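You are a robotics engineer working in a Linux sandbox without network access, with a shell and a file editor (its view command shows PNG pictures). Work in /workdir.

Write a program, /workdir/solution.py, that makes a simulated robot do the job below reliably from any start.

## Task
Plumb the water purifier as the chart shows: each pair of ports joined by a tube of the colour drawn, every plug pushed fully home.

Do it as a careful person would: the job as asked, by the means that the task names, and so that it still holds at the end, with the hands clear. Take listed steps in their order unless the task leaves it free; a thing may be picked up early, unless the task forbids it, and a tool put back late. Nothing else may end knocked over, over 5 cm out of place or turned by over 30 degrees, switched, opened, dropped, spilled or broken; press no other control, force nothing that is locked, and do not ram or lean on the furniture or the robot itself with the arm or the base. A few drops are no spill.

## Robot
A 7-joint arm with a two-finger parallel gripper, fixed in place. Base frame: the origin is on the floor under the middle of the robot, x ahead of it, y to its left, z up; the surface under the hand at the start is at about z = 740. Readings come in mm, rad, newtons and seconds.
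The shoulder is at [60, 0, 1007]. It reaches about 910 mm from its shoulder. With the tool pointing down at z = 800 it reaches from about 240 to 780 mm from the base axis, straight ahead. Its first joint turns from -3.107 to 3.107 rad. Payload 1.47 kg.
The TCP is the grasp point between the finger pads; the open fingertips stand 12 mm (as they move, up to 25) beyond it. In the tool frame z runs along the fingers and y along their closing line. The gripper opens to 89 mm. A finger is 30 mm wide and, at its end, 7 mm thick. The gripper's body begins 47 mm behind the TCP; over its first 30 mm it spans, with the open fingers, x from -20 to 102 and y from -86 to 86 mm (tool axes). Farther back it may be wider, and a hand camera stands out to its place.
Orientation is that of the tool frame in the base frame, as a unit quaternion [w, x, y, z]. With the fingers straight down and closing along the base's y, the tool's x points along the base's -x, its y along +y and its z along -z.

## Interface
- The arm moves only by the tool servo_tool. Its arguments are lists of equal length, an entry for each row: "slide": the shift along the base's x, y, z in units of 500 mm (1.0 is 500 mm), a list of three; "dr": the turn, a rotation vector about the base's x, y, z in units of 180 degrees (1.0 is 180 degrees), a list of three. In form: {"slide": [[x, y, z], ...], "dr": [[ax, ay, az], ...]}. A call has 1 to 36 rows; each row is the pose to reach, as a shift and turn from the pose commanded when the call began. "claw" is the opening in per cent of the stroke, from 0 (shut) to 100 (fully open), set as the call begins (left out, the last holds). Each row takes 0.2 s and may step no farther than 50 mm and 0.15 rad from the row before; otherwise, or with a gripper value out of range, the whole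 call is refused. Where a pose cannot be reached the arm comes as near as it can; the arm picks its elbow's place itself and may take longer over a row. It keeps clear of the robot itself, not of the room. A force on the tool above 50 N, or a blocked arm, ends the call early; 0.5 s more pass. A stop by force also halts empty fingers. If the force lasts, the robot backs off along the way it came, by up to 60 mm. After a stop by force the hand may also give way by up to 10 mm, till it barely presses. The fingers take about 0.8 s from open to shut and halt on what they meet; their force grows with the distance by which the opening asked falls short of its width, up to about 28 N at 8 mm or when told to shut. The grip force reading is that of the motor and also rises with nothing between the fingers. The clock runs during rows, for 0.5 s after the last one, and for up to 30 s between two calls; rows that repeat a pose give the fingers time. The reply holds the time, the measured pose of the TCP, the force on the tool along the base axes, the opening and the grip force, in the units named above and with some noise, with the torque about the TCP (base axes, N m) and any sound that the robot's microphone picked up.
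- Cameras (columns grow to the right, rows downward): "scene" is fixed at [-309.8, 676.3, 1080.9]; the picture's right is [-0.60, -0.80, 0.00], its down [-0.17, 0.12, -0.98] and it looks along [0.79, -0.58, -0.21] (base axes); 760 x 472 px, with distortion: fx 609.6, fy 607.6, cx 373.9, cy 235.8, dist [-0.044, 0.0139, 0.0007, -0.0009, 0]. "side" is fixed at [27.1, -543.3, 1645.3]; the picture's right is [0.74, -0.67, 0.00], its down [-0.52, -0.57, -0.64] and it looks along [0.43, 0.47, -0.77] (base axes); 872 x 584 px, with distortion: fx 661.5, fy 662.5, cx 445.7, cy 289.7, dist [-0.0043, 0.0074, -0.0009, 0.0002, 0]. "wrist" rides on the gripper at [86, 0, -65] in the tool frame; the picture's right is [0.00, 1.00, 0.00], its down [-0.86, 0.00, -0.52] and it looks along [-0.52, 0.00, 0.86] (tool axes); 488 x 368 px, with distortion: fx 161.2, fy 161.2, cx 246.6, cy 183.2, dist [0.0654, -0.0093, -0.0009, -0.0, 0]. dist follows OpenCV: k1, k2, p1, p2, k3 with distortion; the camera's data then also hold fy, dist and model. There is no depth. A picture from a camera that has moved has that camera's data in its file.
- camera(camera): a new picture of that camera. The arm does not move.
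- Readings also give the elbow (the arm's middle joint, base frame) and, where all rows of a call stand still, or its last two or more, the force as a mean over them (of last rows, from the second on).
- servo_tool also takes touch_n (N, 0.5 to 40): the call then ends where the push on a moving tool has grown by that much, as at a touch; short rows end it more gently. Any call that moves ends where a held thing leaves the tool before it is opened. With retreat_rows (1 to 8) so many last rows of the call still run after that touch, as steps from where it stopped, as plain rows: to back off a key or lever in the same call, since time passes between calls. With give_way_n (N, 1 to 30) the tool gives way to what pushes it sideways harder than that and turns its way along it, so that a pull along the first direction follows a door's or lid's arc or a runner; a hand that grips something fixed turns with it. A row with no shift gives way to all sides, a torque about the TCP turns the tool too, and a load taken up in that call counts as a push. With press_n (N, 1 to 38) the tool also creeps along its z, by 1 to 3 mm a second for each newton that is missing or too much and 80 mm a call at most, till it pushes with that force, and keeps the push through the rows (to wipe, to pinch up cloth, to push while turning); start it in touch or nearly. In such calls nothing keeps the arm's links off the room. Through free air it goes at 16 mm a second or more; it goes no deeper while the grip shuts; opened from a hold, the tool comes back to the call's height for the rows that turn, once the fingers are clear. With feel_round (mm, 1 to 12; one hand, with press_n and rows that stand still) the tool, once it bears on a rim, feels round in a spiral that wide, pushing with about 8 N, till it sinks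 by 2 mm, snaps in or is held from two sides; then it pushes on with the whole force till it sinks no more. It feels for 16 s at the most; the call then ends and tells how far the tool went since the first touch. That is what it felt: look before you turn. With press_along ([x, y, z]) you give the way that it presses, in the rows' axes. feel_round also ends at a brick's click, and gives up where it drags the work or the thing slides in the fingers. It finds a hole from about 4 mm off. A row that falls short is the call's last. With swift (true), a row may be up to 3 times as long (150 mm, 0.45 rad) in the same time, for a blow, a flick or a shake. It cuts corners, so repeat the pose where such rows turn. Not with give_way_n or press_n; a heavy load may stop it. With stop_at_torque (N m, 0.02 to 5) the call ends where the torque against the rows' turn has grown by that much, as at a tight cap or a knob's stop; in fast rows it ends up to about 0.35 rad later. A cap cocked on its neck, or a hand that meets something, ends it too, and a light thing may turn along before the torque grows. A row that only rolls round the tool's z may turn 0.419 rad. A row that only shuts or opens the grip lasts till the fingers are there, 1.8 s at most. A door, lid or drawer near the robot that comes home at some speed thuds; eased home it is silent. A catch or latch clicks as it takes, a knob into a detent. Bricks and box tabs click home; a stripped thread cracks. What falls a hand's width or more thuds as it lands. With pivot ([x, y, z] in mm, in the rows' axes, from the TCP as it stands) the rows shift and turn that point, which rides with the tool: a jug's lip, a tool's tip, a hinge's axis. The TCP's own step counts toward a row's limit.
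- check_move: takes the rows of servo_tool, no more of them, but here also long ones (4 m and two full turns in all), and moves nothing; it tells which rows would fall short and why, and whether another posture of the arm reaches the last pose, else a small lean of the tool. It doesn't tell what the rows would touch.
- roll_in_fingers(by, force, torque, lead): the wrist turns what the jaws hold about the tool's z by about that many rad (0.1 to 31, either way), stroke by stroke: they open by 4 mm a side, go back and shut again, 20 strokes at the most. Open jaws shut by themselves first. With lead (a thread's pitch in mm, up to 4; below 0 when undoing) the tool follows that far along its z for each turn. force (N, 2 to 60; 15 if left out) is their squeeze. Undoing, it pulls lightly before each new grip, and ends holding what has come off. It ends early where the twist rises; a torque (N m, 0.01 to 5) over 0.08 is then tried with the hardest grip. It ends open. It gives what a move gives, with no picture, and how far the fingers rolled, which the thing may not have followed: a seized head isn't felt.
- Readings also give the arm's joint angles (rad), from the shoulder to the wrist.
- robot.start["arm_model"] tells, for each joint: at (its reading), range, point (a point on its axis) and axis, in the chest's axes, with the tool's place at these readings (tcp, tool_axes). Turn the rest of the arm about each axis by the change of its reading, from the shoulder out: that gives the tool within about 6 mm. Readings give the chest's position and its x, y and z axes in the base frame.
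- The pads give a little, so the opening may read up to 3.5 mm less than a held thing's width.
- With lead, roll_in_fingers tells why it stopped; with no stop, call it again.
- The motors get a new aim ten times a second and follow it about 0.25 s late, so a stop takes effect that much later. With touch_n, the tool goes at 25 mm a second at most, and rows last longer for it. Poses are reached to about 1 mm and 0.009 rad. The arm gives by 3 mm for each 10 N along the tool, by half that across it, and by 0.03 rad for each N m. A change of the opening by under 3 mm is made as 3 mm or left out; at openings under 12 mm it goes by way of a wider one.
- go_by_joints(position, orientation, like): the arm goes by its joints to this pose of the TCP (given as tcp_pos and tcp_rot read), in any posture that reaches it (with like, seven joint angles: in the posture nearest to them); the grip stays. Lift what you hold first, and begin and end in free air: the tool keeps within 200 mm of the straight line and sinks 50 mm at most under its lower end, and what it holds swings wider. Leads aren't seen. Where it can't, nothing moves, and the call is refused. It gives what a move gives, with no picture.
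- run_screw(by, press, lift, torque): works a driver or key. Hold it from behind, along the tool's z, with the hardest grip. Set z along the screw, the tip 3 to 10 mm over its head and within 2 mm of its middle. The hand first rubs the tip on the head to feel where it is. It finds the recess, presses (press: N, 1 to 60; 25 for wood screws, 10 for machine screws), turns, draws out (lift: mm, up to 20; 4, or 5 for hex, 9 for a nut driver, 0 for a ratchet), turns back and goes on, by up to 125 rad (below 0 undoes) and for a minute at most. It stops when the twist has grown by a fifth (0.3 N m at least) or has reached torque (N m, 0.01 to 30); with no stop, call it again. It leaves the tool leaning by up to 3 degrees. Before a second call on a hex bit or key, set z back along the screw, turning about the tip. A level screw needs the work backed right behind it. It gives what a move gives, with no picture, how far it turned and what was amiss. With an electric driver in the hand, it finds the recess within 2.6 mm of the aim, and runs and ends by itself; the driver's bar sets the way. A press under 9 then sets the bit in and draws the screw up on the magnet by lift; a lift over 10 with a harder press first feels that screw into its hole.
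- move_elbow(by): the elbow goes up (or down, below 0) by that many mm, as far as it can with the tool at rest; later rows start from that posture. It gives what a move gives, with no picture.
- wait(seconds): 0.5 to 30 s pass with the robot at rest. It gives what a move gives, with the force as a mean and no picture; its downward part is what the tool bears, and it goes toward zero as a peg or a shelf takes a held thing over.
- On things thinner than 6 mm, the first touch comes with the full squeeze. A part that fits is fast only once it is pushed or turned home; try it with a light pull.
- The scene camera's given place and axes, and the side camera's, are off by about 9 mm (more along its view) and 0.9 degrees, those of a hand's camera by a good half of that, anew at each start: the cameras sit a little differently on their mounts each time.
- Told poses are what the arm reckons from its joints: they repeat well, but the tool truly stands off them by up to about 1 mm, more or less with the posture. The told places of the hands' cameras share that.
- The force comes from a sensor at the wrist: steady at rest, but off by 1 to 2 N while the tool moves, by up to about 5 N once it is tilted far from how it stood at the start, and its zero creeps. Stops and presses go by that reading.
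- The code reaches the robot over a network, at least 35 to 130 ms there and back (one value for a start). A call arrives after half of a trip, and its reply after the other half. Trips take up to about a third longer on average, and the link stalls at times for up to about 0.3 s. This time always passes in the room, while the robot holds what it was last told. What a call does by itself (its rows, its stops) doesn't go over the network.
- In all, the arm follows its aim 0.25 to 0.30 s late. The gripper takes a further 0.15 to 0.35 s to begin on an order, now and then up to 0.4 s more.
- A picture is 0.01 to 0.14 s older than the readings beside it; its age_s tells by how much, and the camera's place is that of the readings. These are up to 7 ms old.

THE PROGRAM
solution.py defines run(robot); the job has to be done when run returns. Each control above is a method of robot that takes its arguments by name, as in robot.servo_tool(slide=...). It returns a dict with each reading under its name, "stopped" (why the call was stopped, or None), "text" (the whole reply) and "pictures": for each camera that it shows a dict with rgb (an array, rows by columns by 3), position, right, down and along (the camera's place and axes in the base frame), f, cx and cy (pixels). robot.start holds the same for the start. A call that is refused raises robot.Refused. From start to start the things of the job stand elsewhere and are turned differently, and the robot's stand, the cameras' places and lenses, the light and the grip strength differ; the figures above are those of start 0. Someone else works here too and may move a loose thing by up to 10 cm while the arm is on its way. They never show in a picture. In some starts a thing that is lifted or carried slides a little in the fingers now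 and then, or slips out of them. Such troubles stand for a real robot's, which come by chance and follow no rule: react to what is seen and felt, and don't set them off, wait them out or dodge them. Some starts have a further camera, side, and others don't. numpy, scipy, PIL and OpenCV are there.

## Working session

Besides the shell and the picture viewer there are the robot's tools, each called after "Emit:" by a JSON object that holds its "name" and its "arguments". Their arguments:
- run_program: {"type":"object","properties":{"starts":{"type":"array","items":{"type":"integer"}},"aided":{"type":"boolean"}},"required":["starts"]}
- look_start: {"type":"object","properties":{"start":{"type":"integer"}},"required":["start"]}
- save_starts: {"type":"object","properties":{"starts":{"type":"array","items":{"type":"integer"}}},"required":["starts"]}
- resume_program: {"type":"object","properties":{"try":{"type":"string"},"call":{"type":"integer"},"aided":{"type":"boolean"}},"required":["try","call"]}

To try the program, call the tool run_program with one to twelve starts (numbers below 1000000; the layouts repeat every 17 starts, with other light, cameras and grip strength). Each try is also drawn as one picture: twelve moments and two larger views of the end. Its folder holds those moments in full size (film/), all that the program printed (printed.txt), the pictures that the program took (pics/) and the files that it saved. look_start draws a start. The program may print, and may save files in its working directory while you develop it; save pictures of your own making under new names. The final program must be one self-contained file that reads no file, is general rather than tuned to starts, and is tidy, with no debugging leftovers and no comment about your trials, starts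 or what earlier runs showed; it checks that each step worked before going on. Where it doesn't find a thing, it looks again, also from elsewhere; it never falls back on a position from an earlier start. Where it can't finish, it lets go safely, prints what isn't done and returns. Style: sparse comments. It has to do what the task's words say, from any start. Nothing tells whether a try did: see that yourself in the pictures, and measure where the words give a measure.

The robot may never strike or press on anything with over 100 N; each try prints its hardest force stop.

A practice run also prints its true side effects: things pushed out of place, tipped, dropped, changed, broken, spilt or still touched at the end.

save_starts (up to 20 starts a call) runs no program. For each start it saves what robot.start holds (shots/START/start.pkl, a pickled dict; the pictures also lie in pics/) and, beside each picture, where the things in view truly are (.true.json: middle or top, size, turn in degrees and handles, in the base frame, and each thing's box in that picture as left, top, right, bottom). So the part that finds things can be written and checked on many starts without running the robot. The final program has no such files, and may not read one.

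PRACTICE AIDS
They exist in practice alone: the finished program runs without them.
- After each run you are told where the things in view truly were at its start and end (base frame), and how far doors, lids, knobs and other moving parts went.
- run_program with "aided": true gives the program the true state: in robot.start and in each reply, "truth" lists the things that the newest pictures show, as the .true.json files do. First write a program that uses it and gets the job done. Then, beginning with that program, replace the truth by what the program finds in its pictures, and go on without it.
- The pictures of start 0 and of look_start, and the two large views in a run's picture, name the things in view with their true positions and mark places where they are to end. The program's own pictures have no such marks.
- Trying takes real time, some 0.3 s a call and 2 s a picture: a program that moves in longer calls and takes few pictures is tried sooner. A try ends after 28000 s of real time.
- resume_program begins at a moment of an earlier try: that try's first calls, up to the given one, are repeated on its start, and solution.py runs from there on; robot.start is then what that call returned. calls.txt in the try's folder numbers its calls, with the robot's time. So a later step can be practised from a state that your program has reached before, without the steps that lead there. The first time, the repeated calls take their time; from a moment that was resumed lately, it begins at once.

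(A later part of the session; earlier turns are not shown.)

View /workdir/tmp/end_right.png

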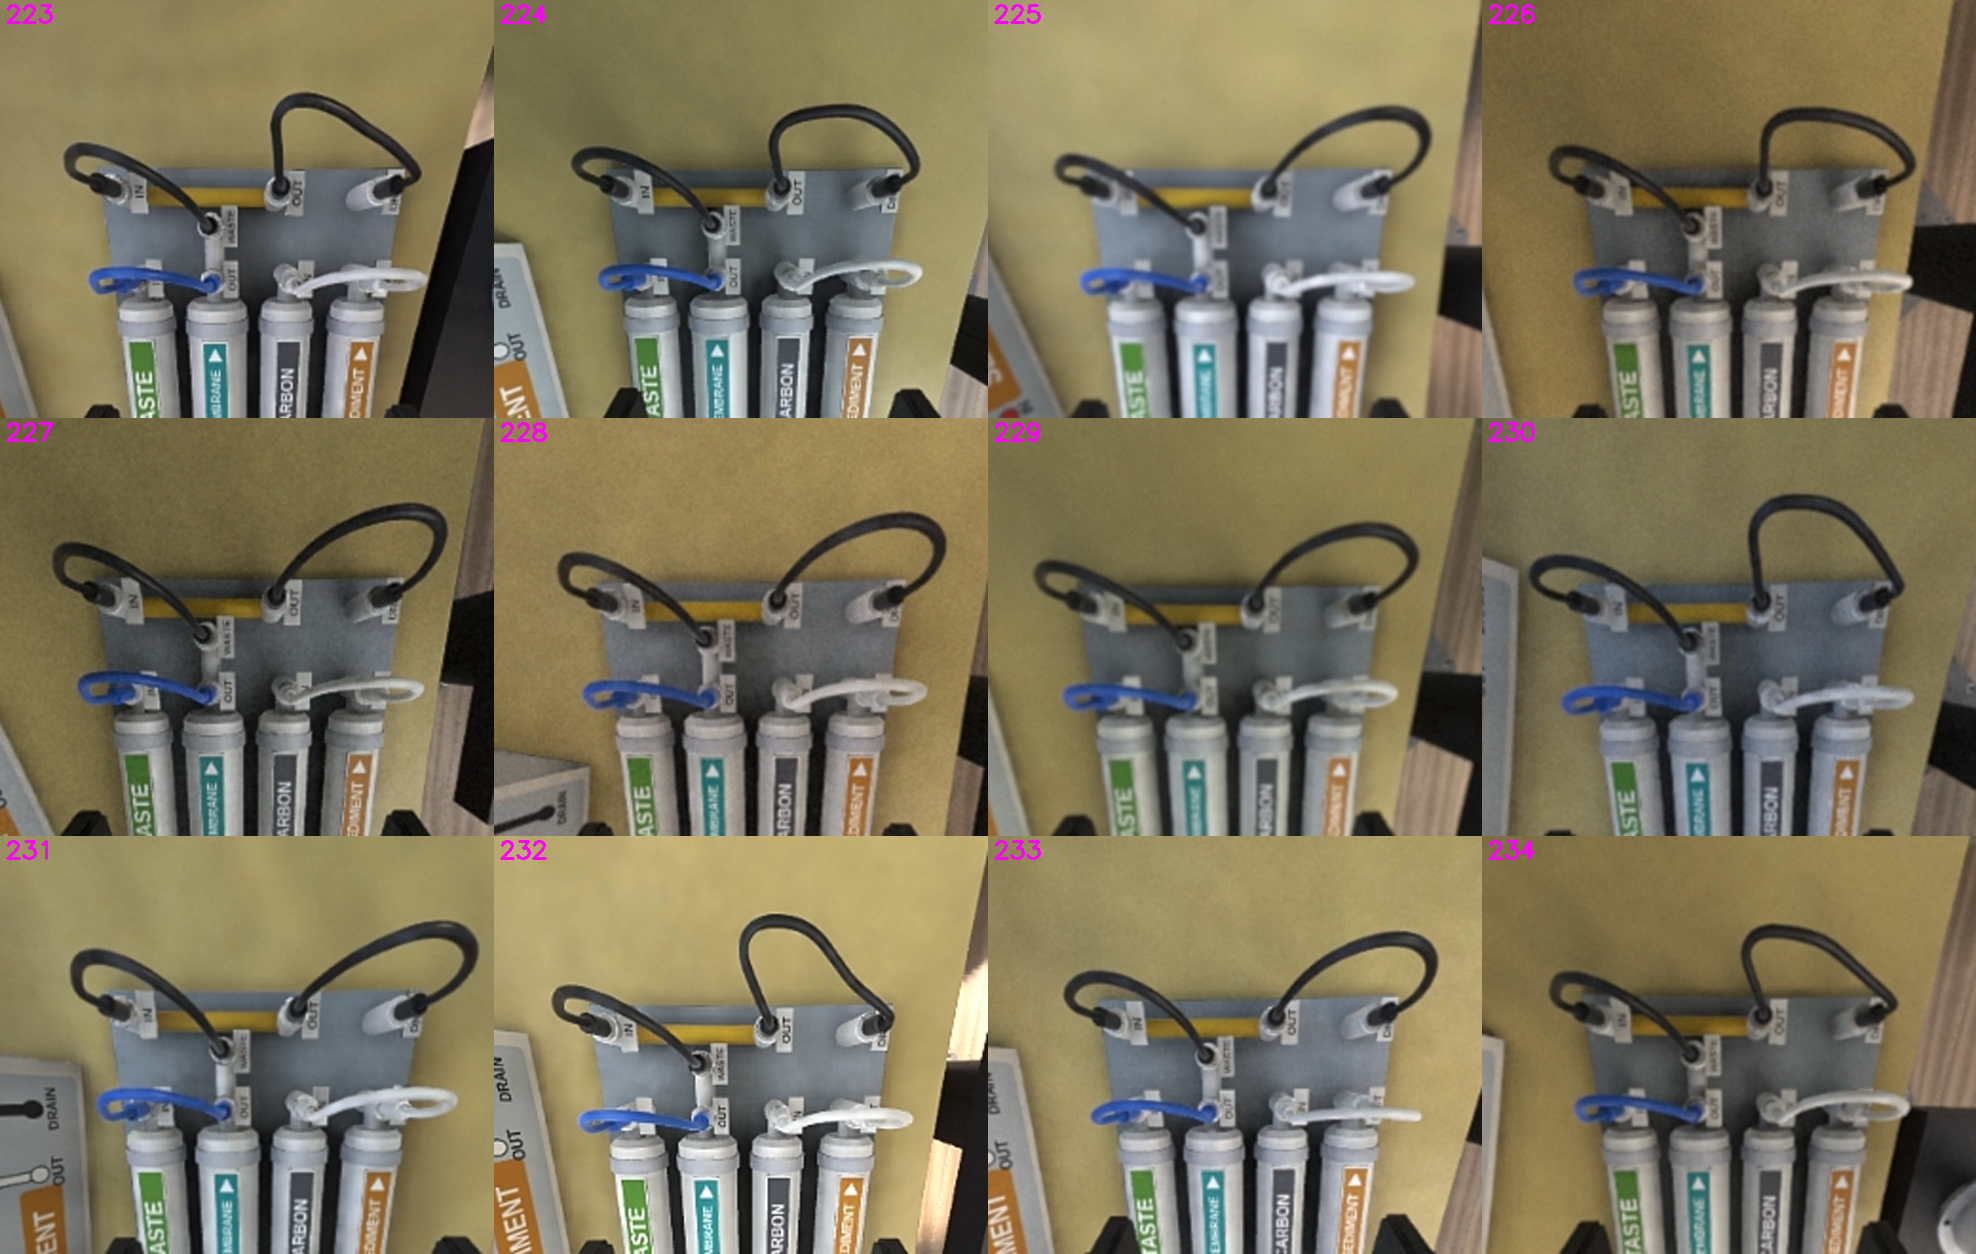

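View /workdir/tmp/end_left.png

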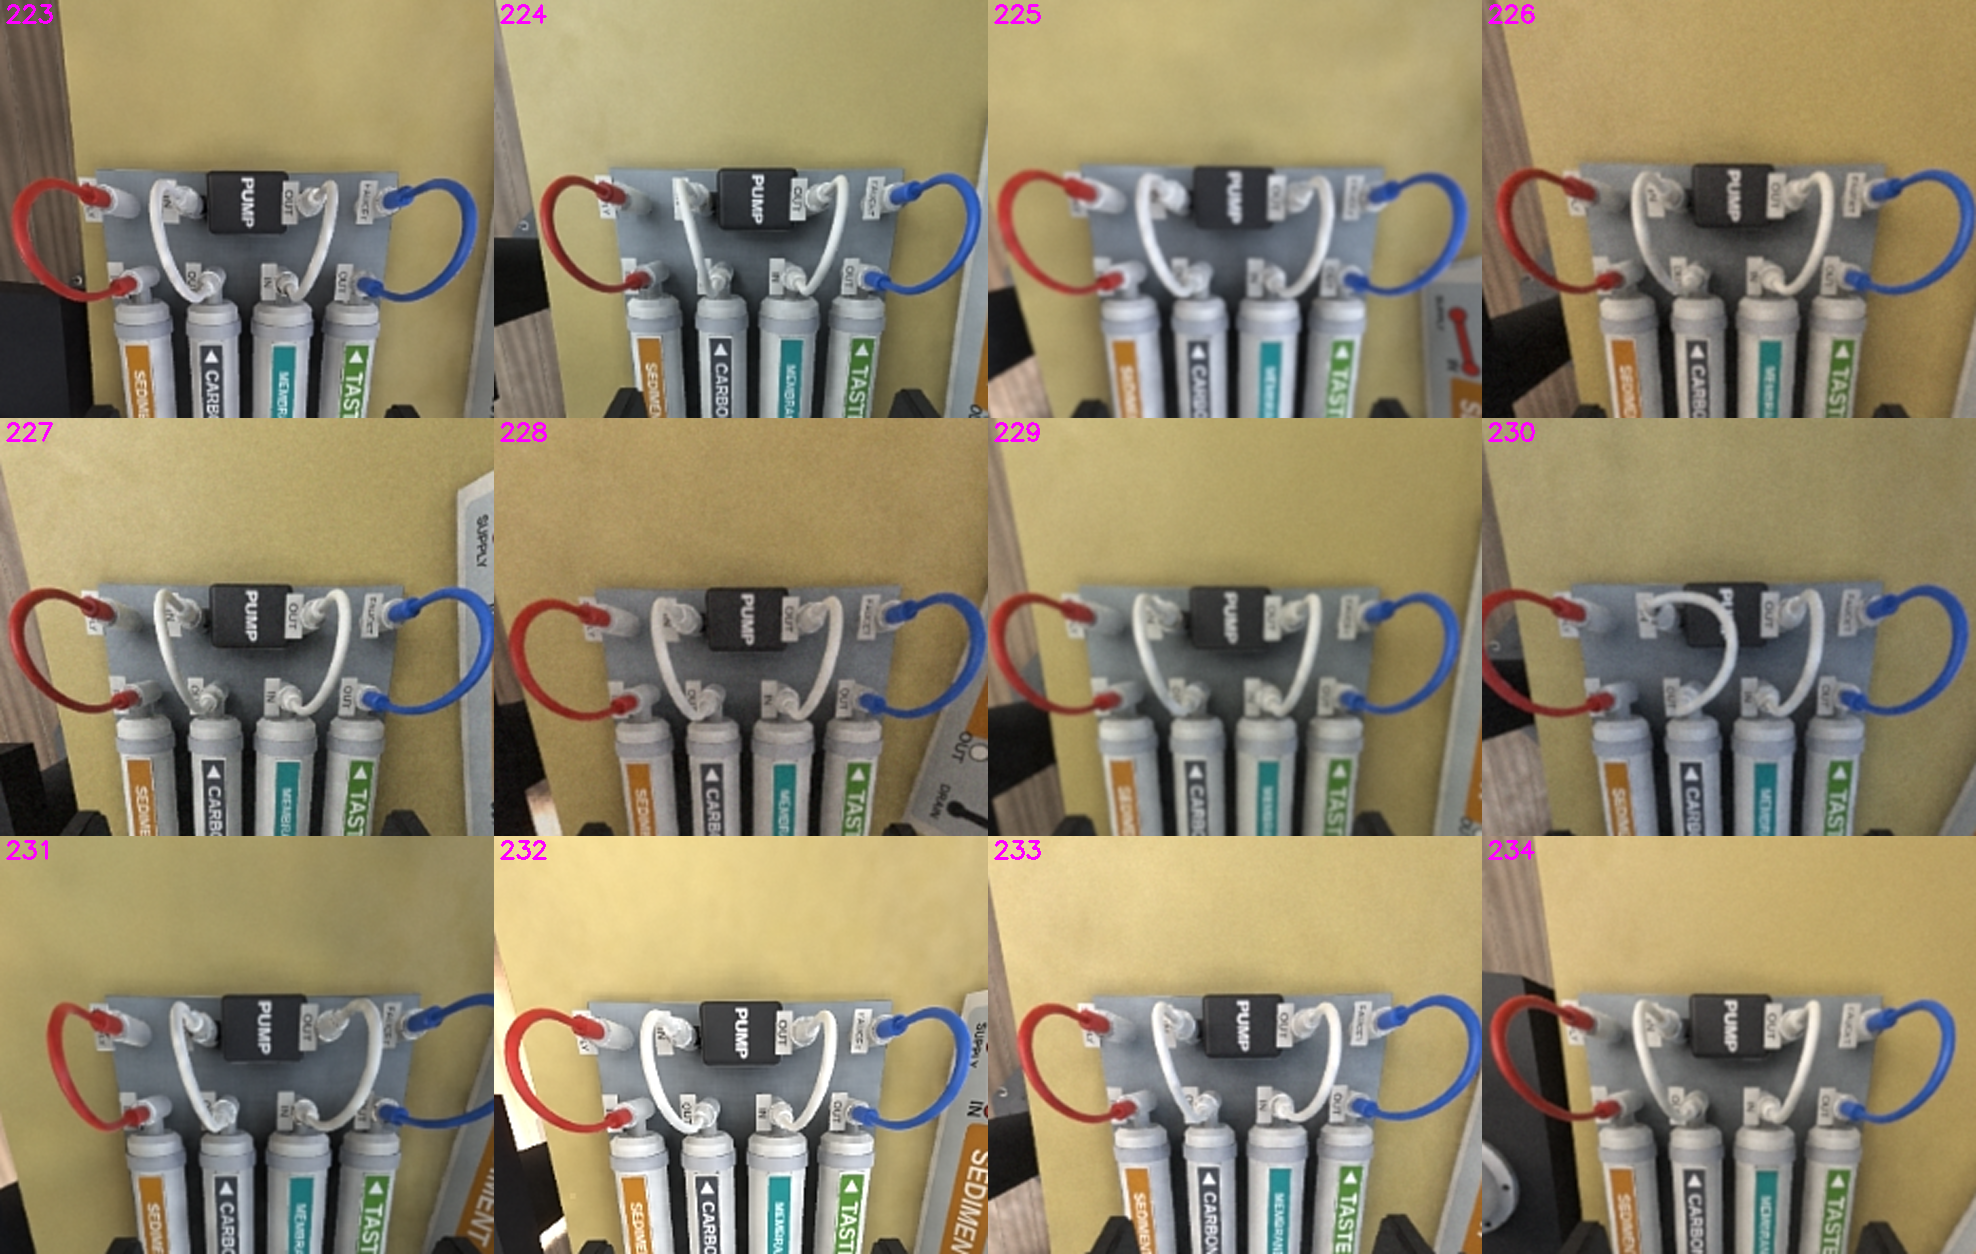

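View /workdir/runs/048_start230/film.png

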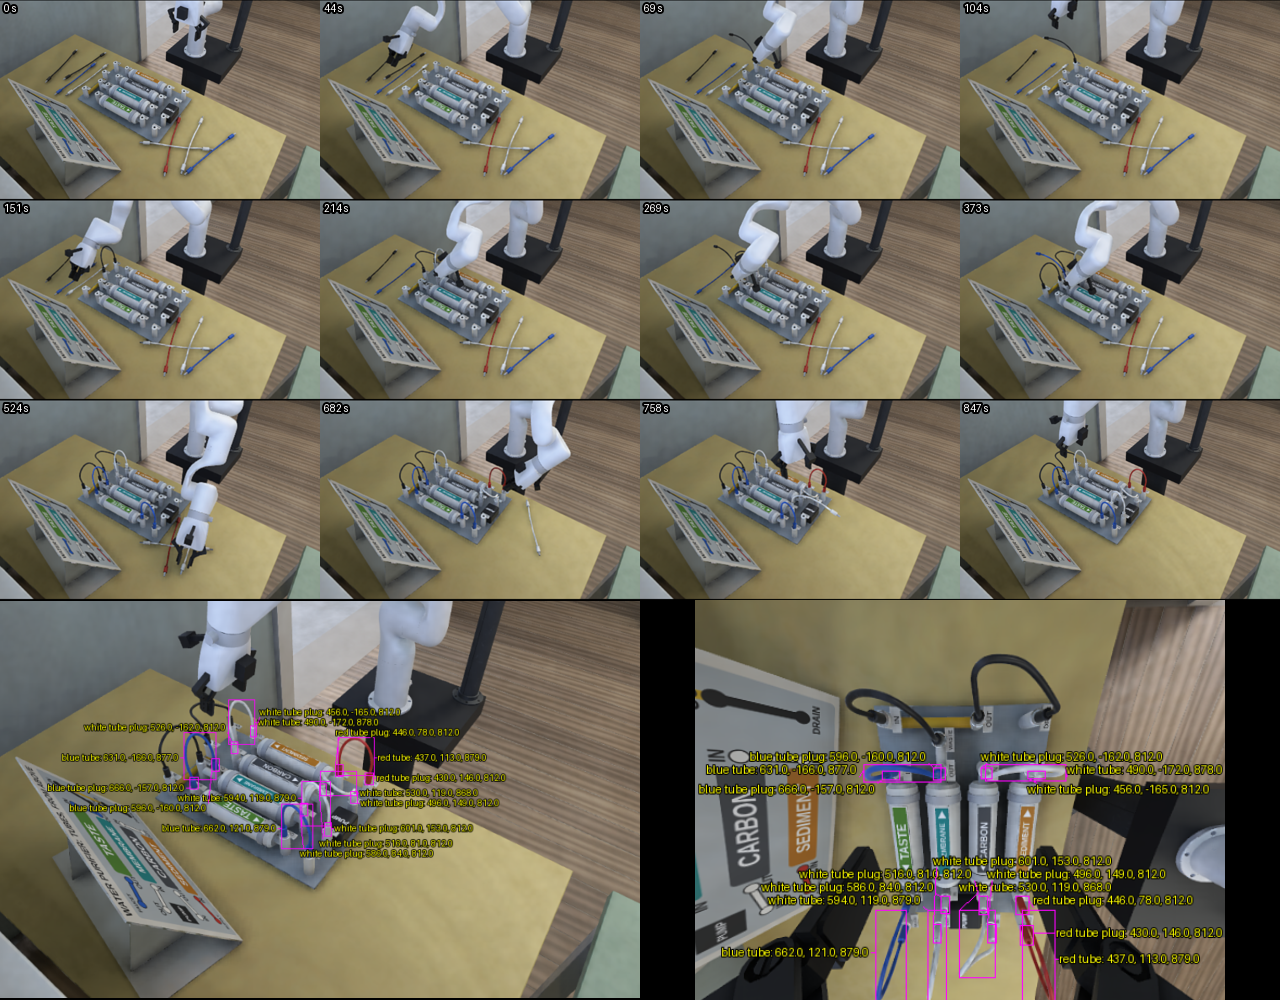

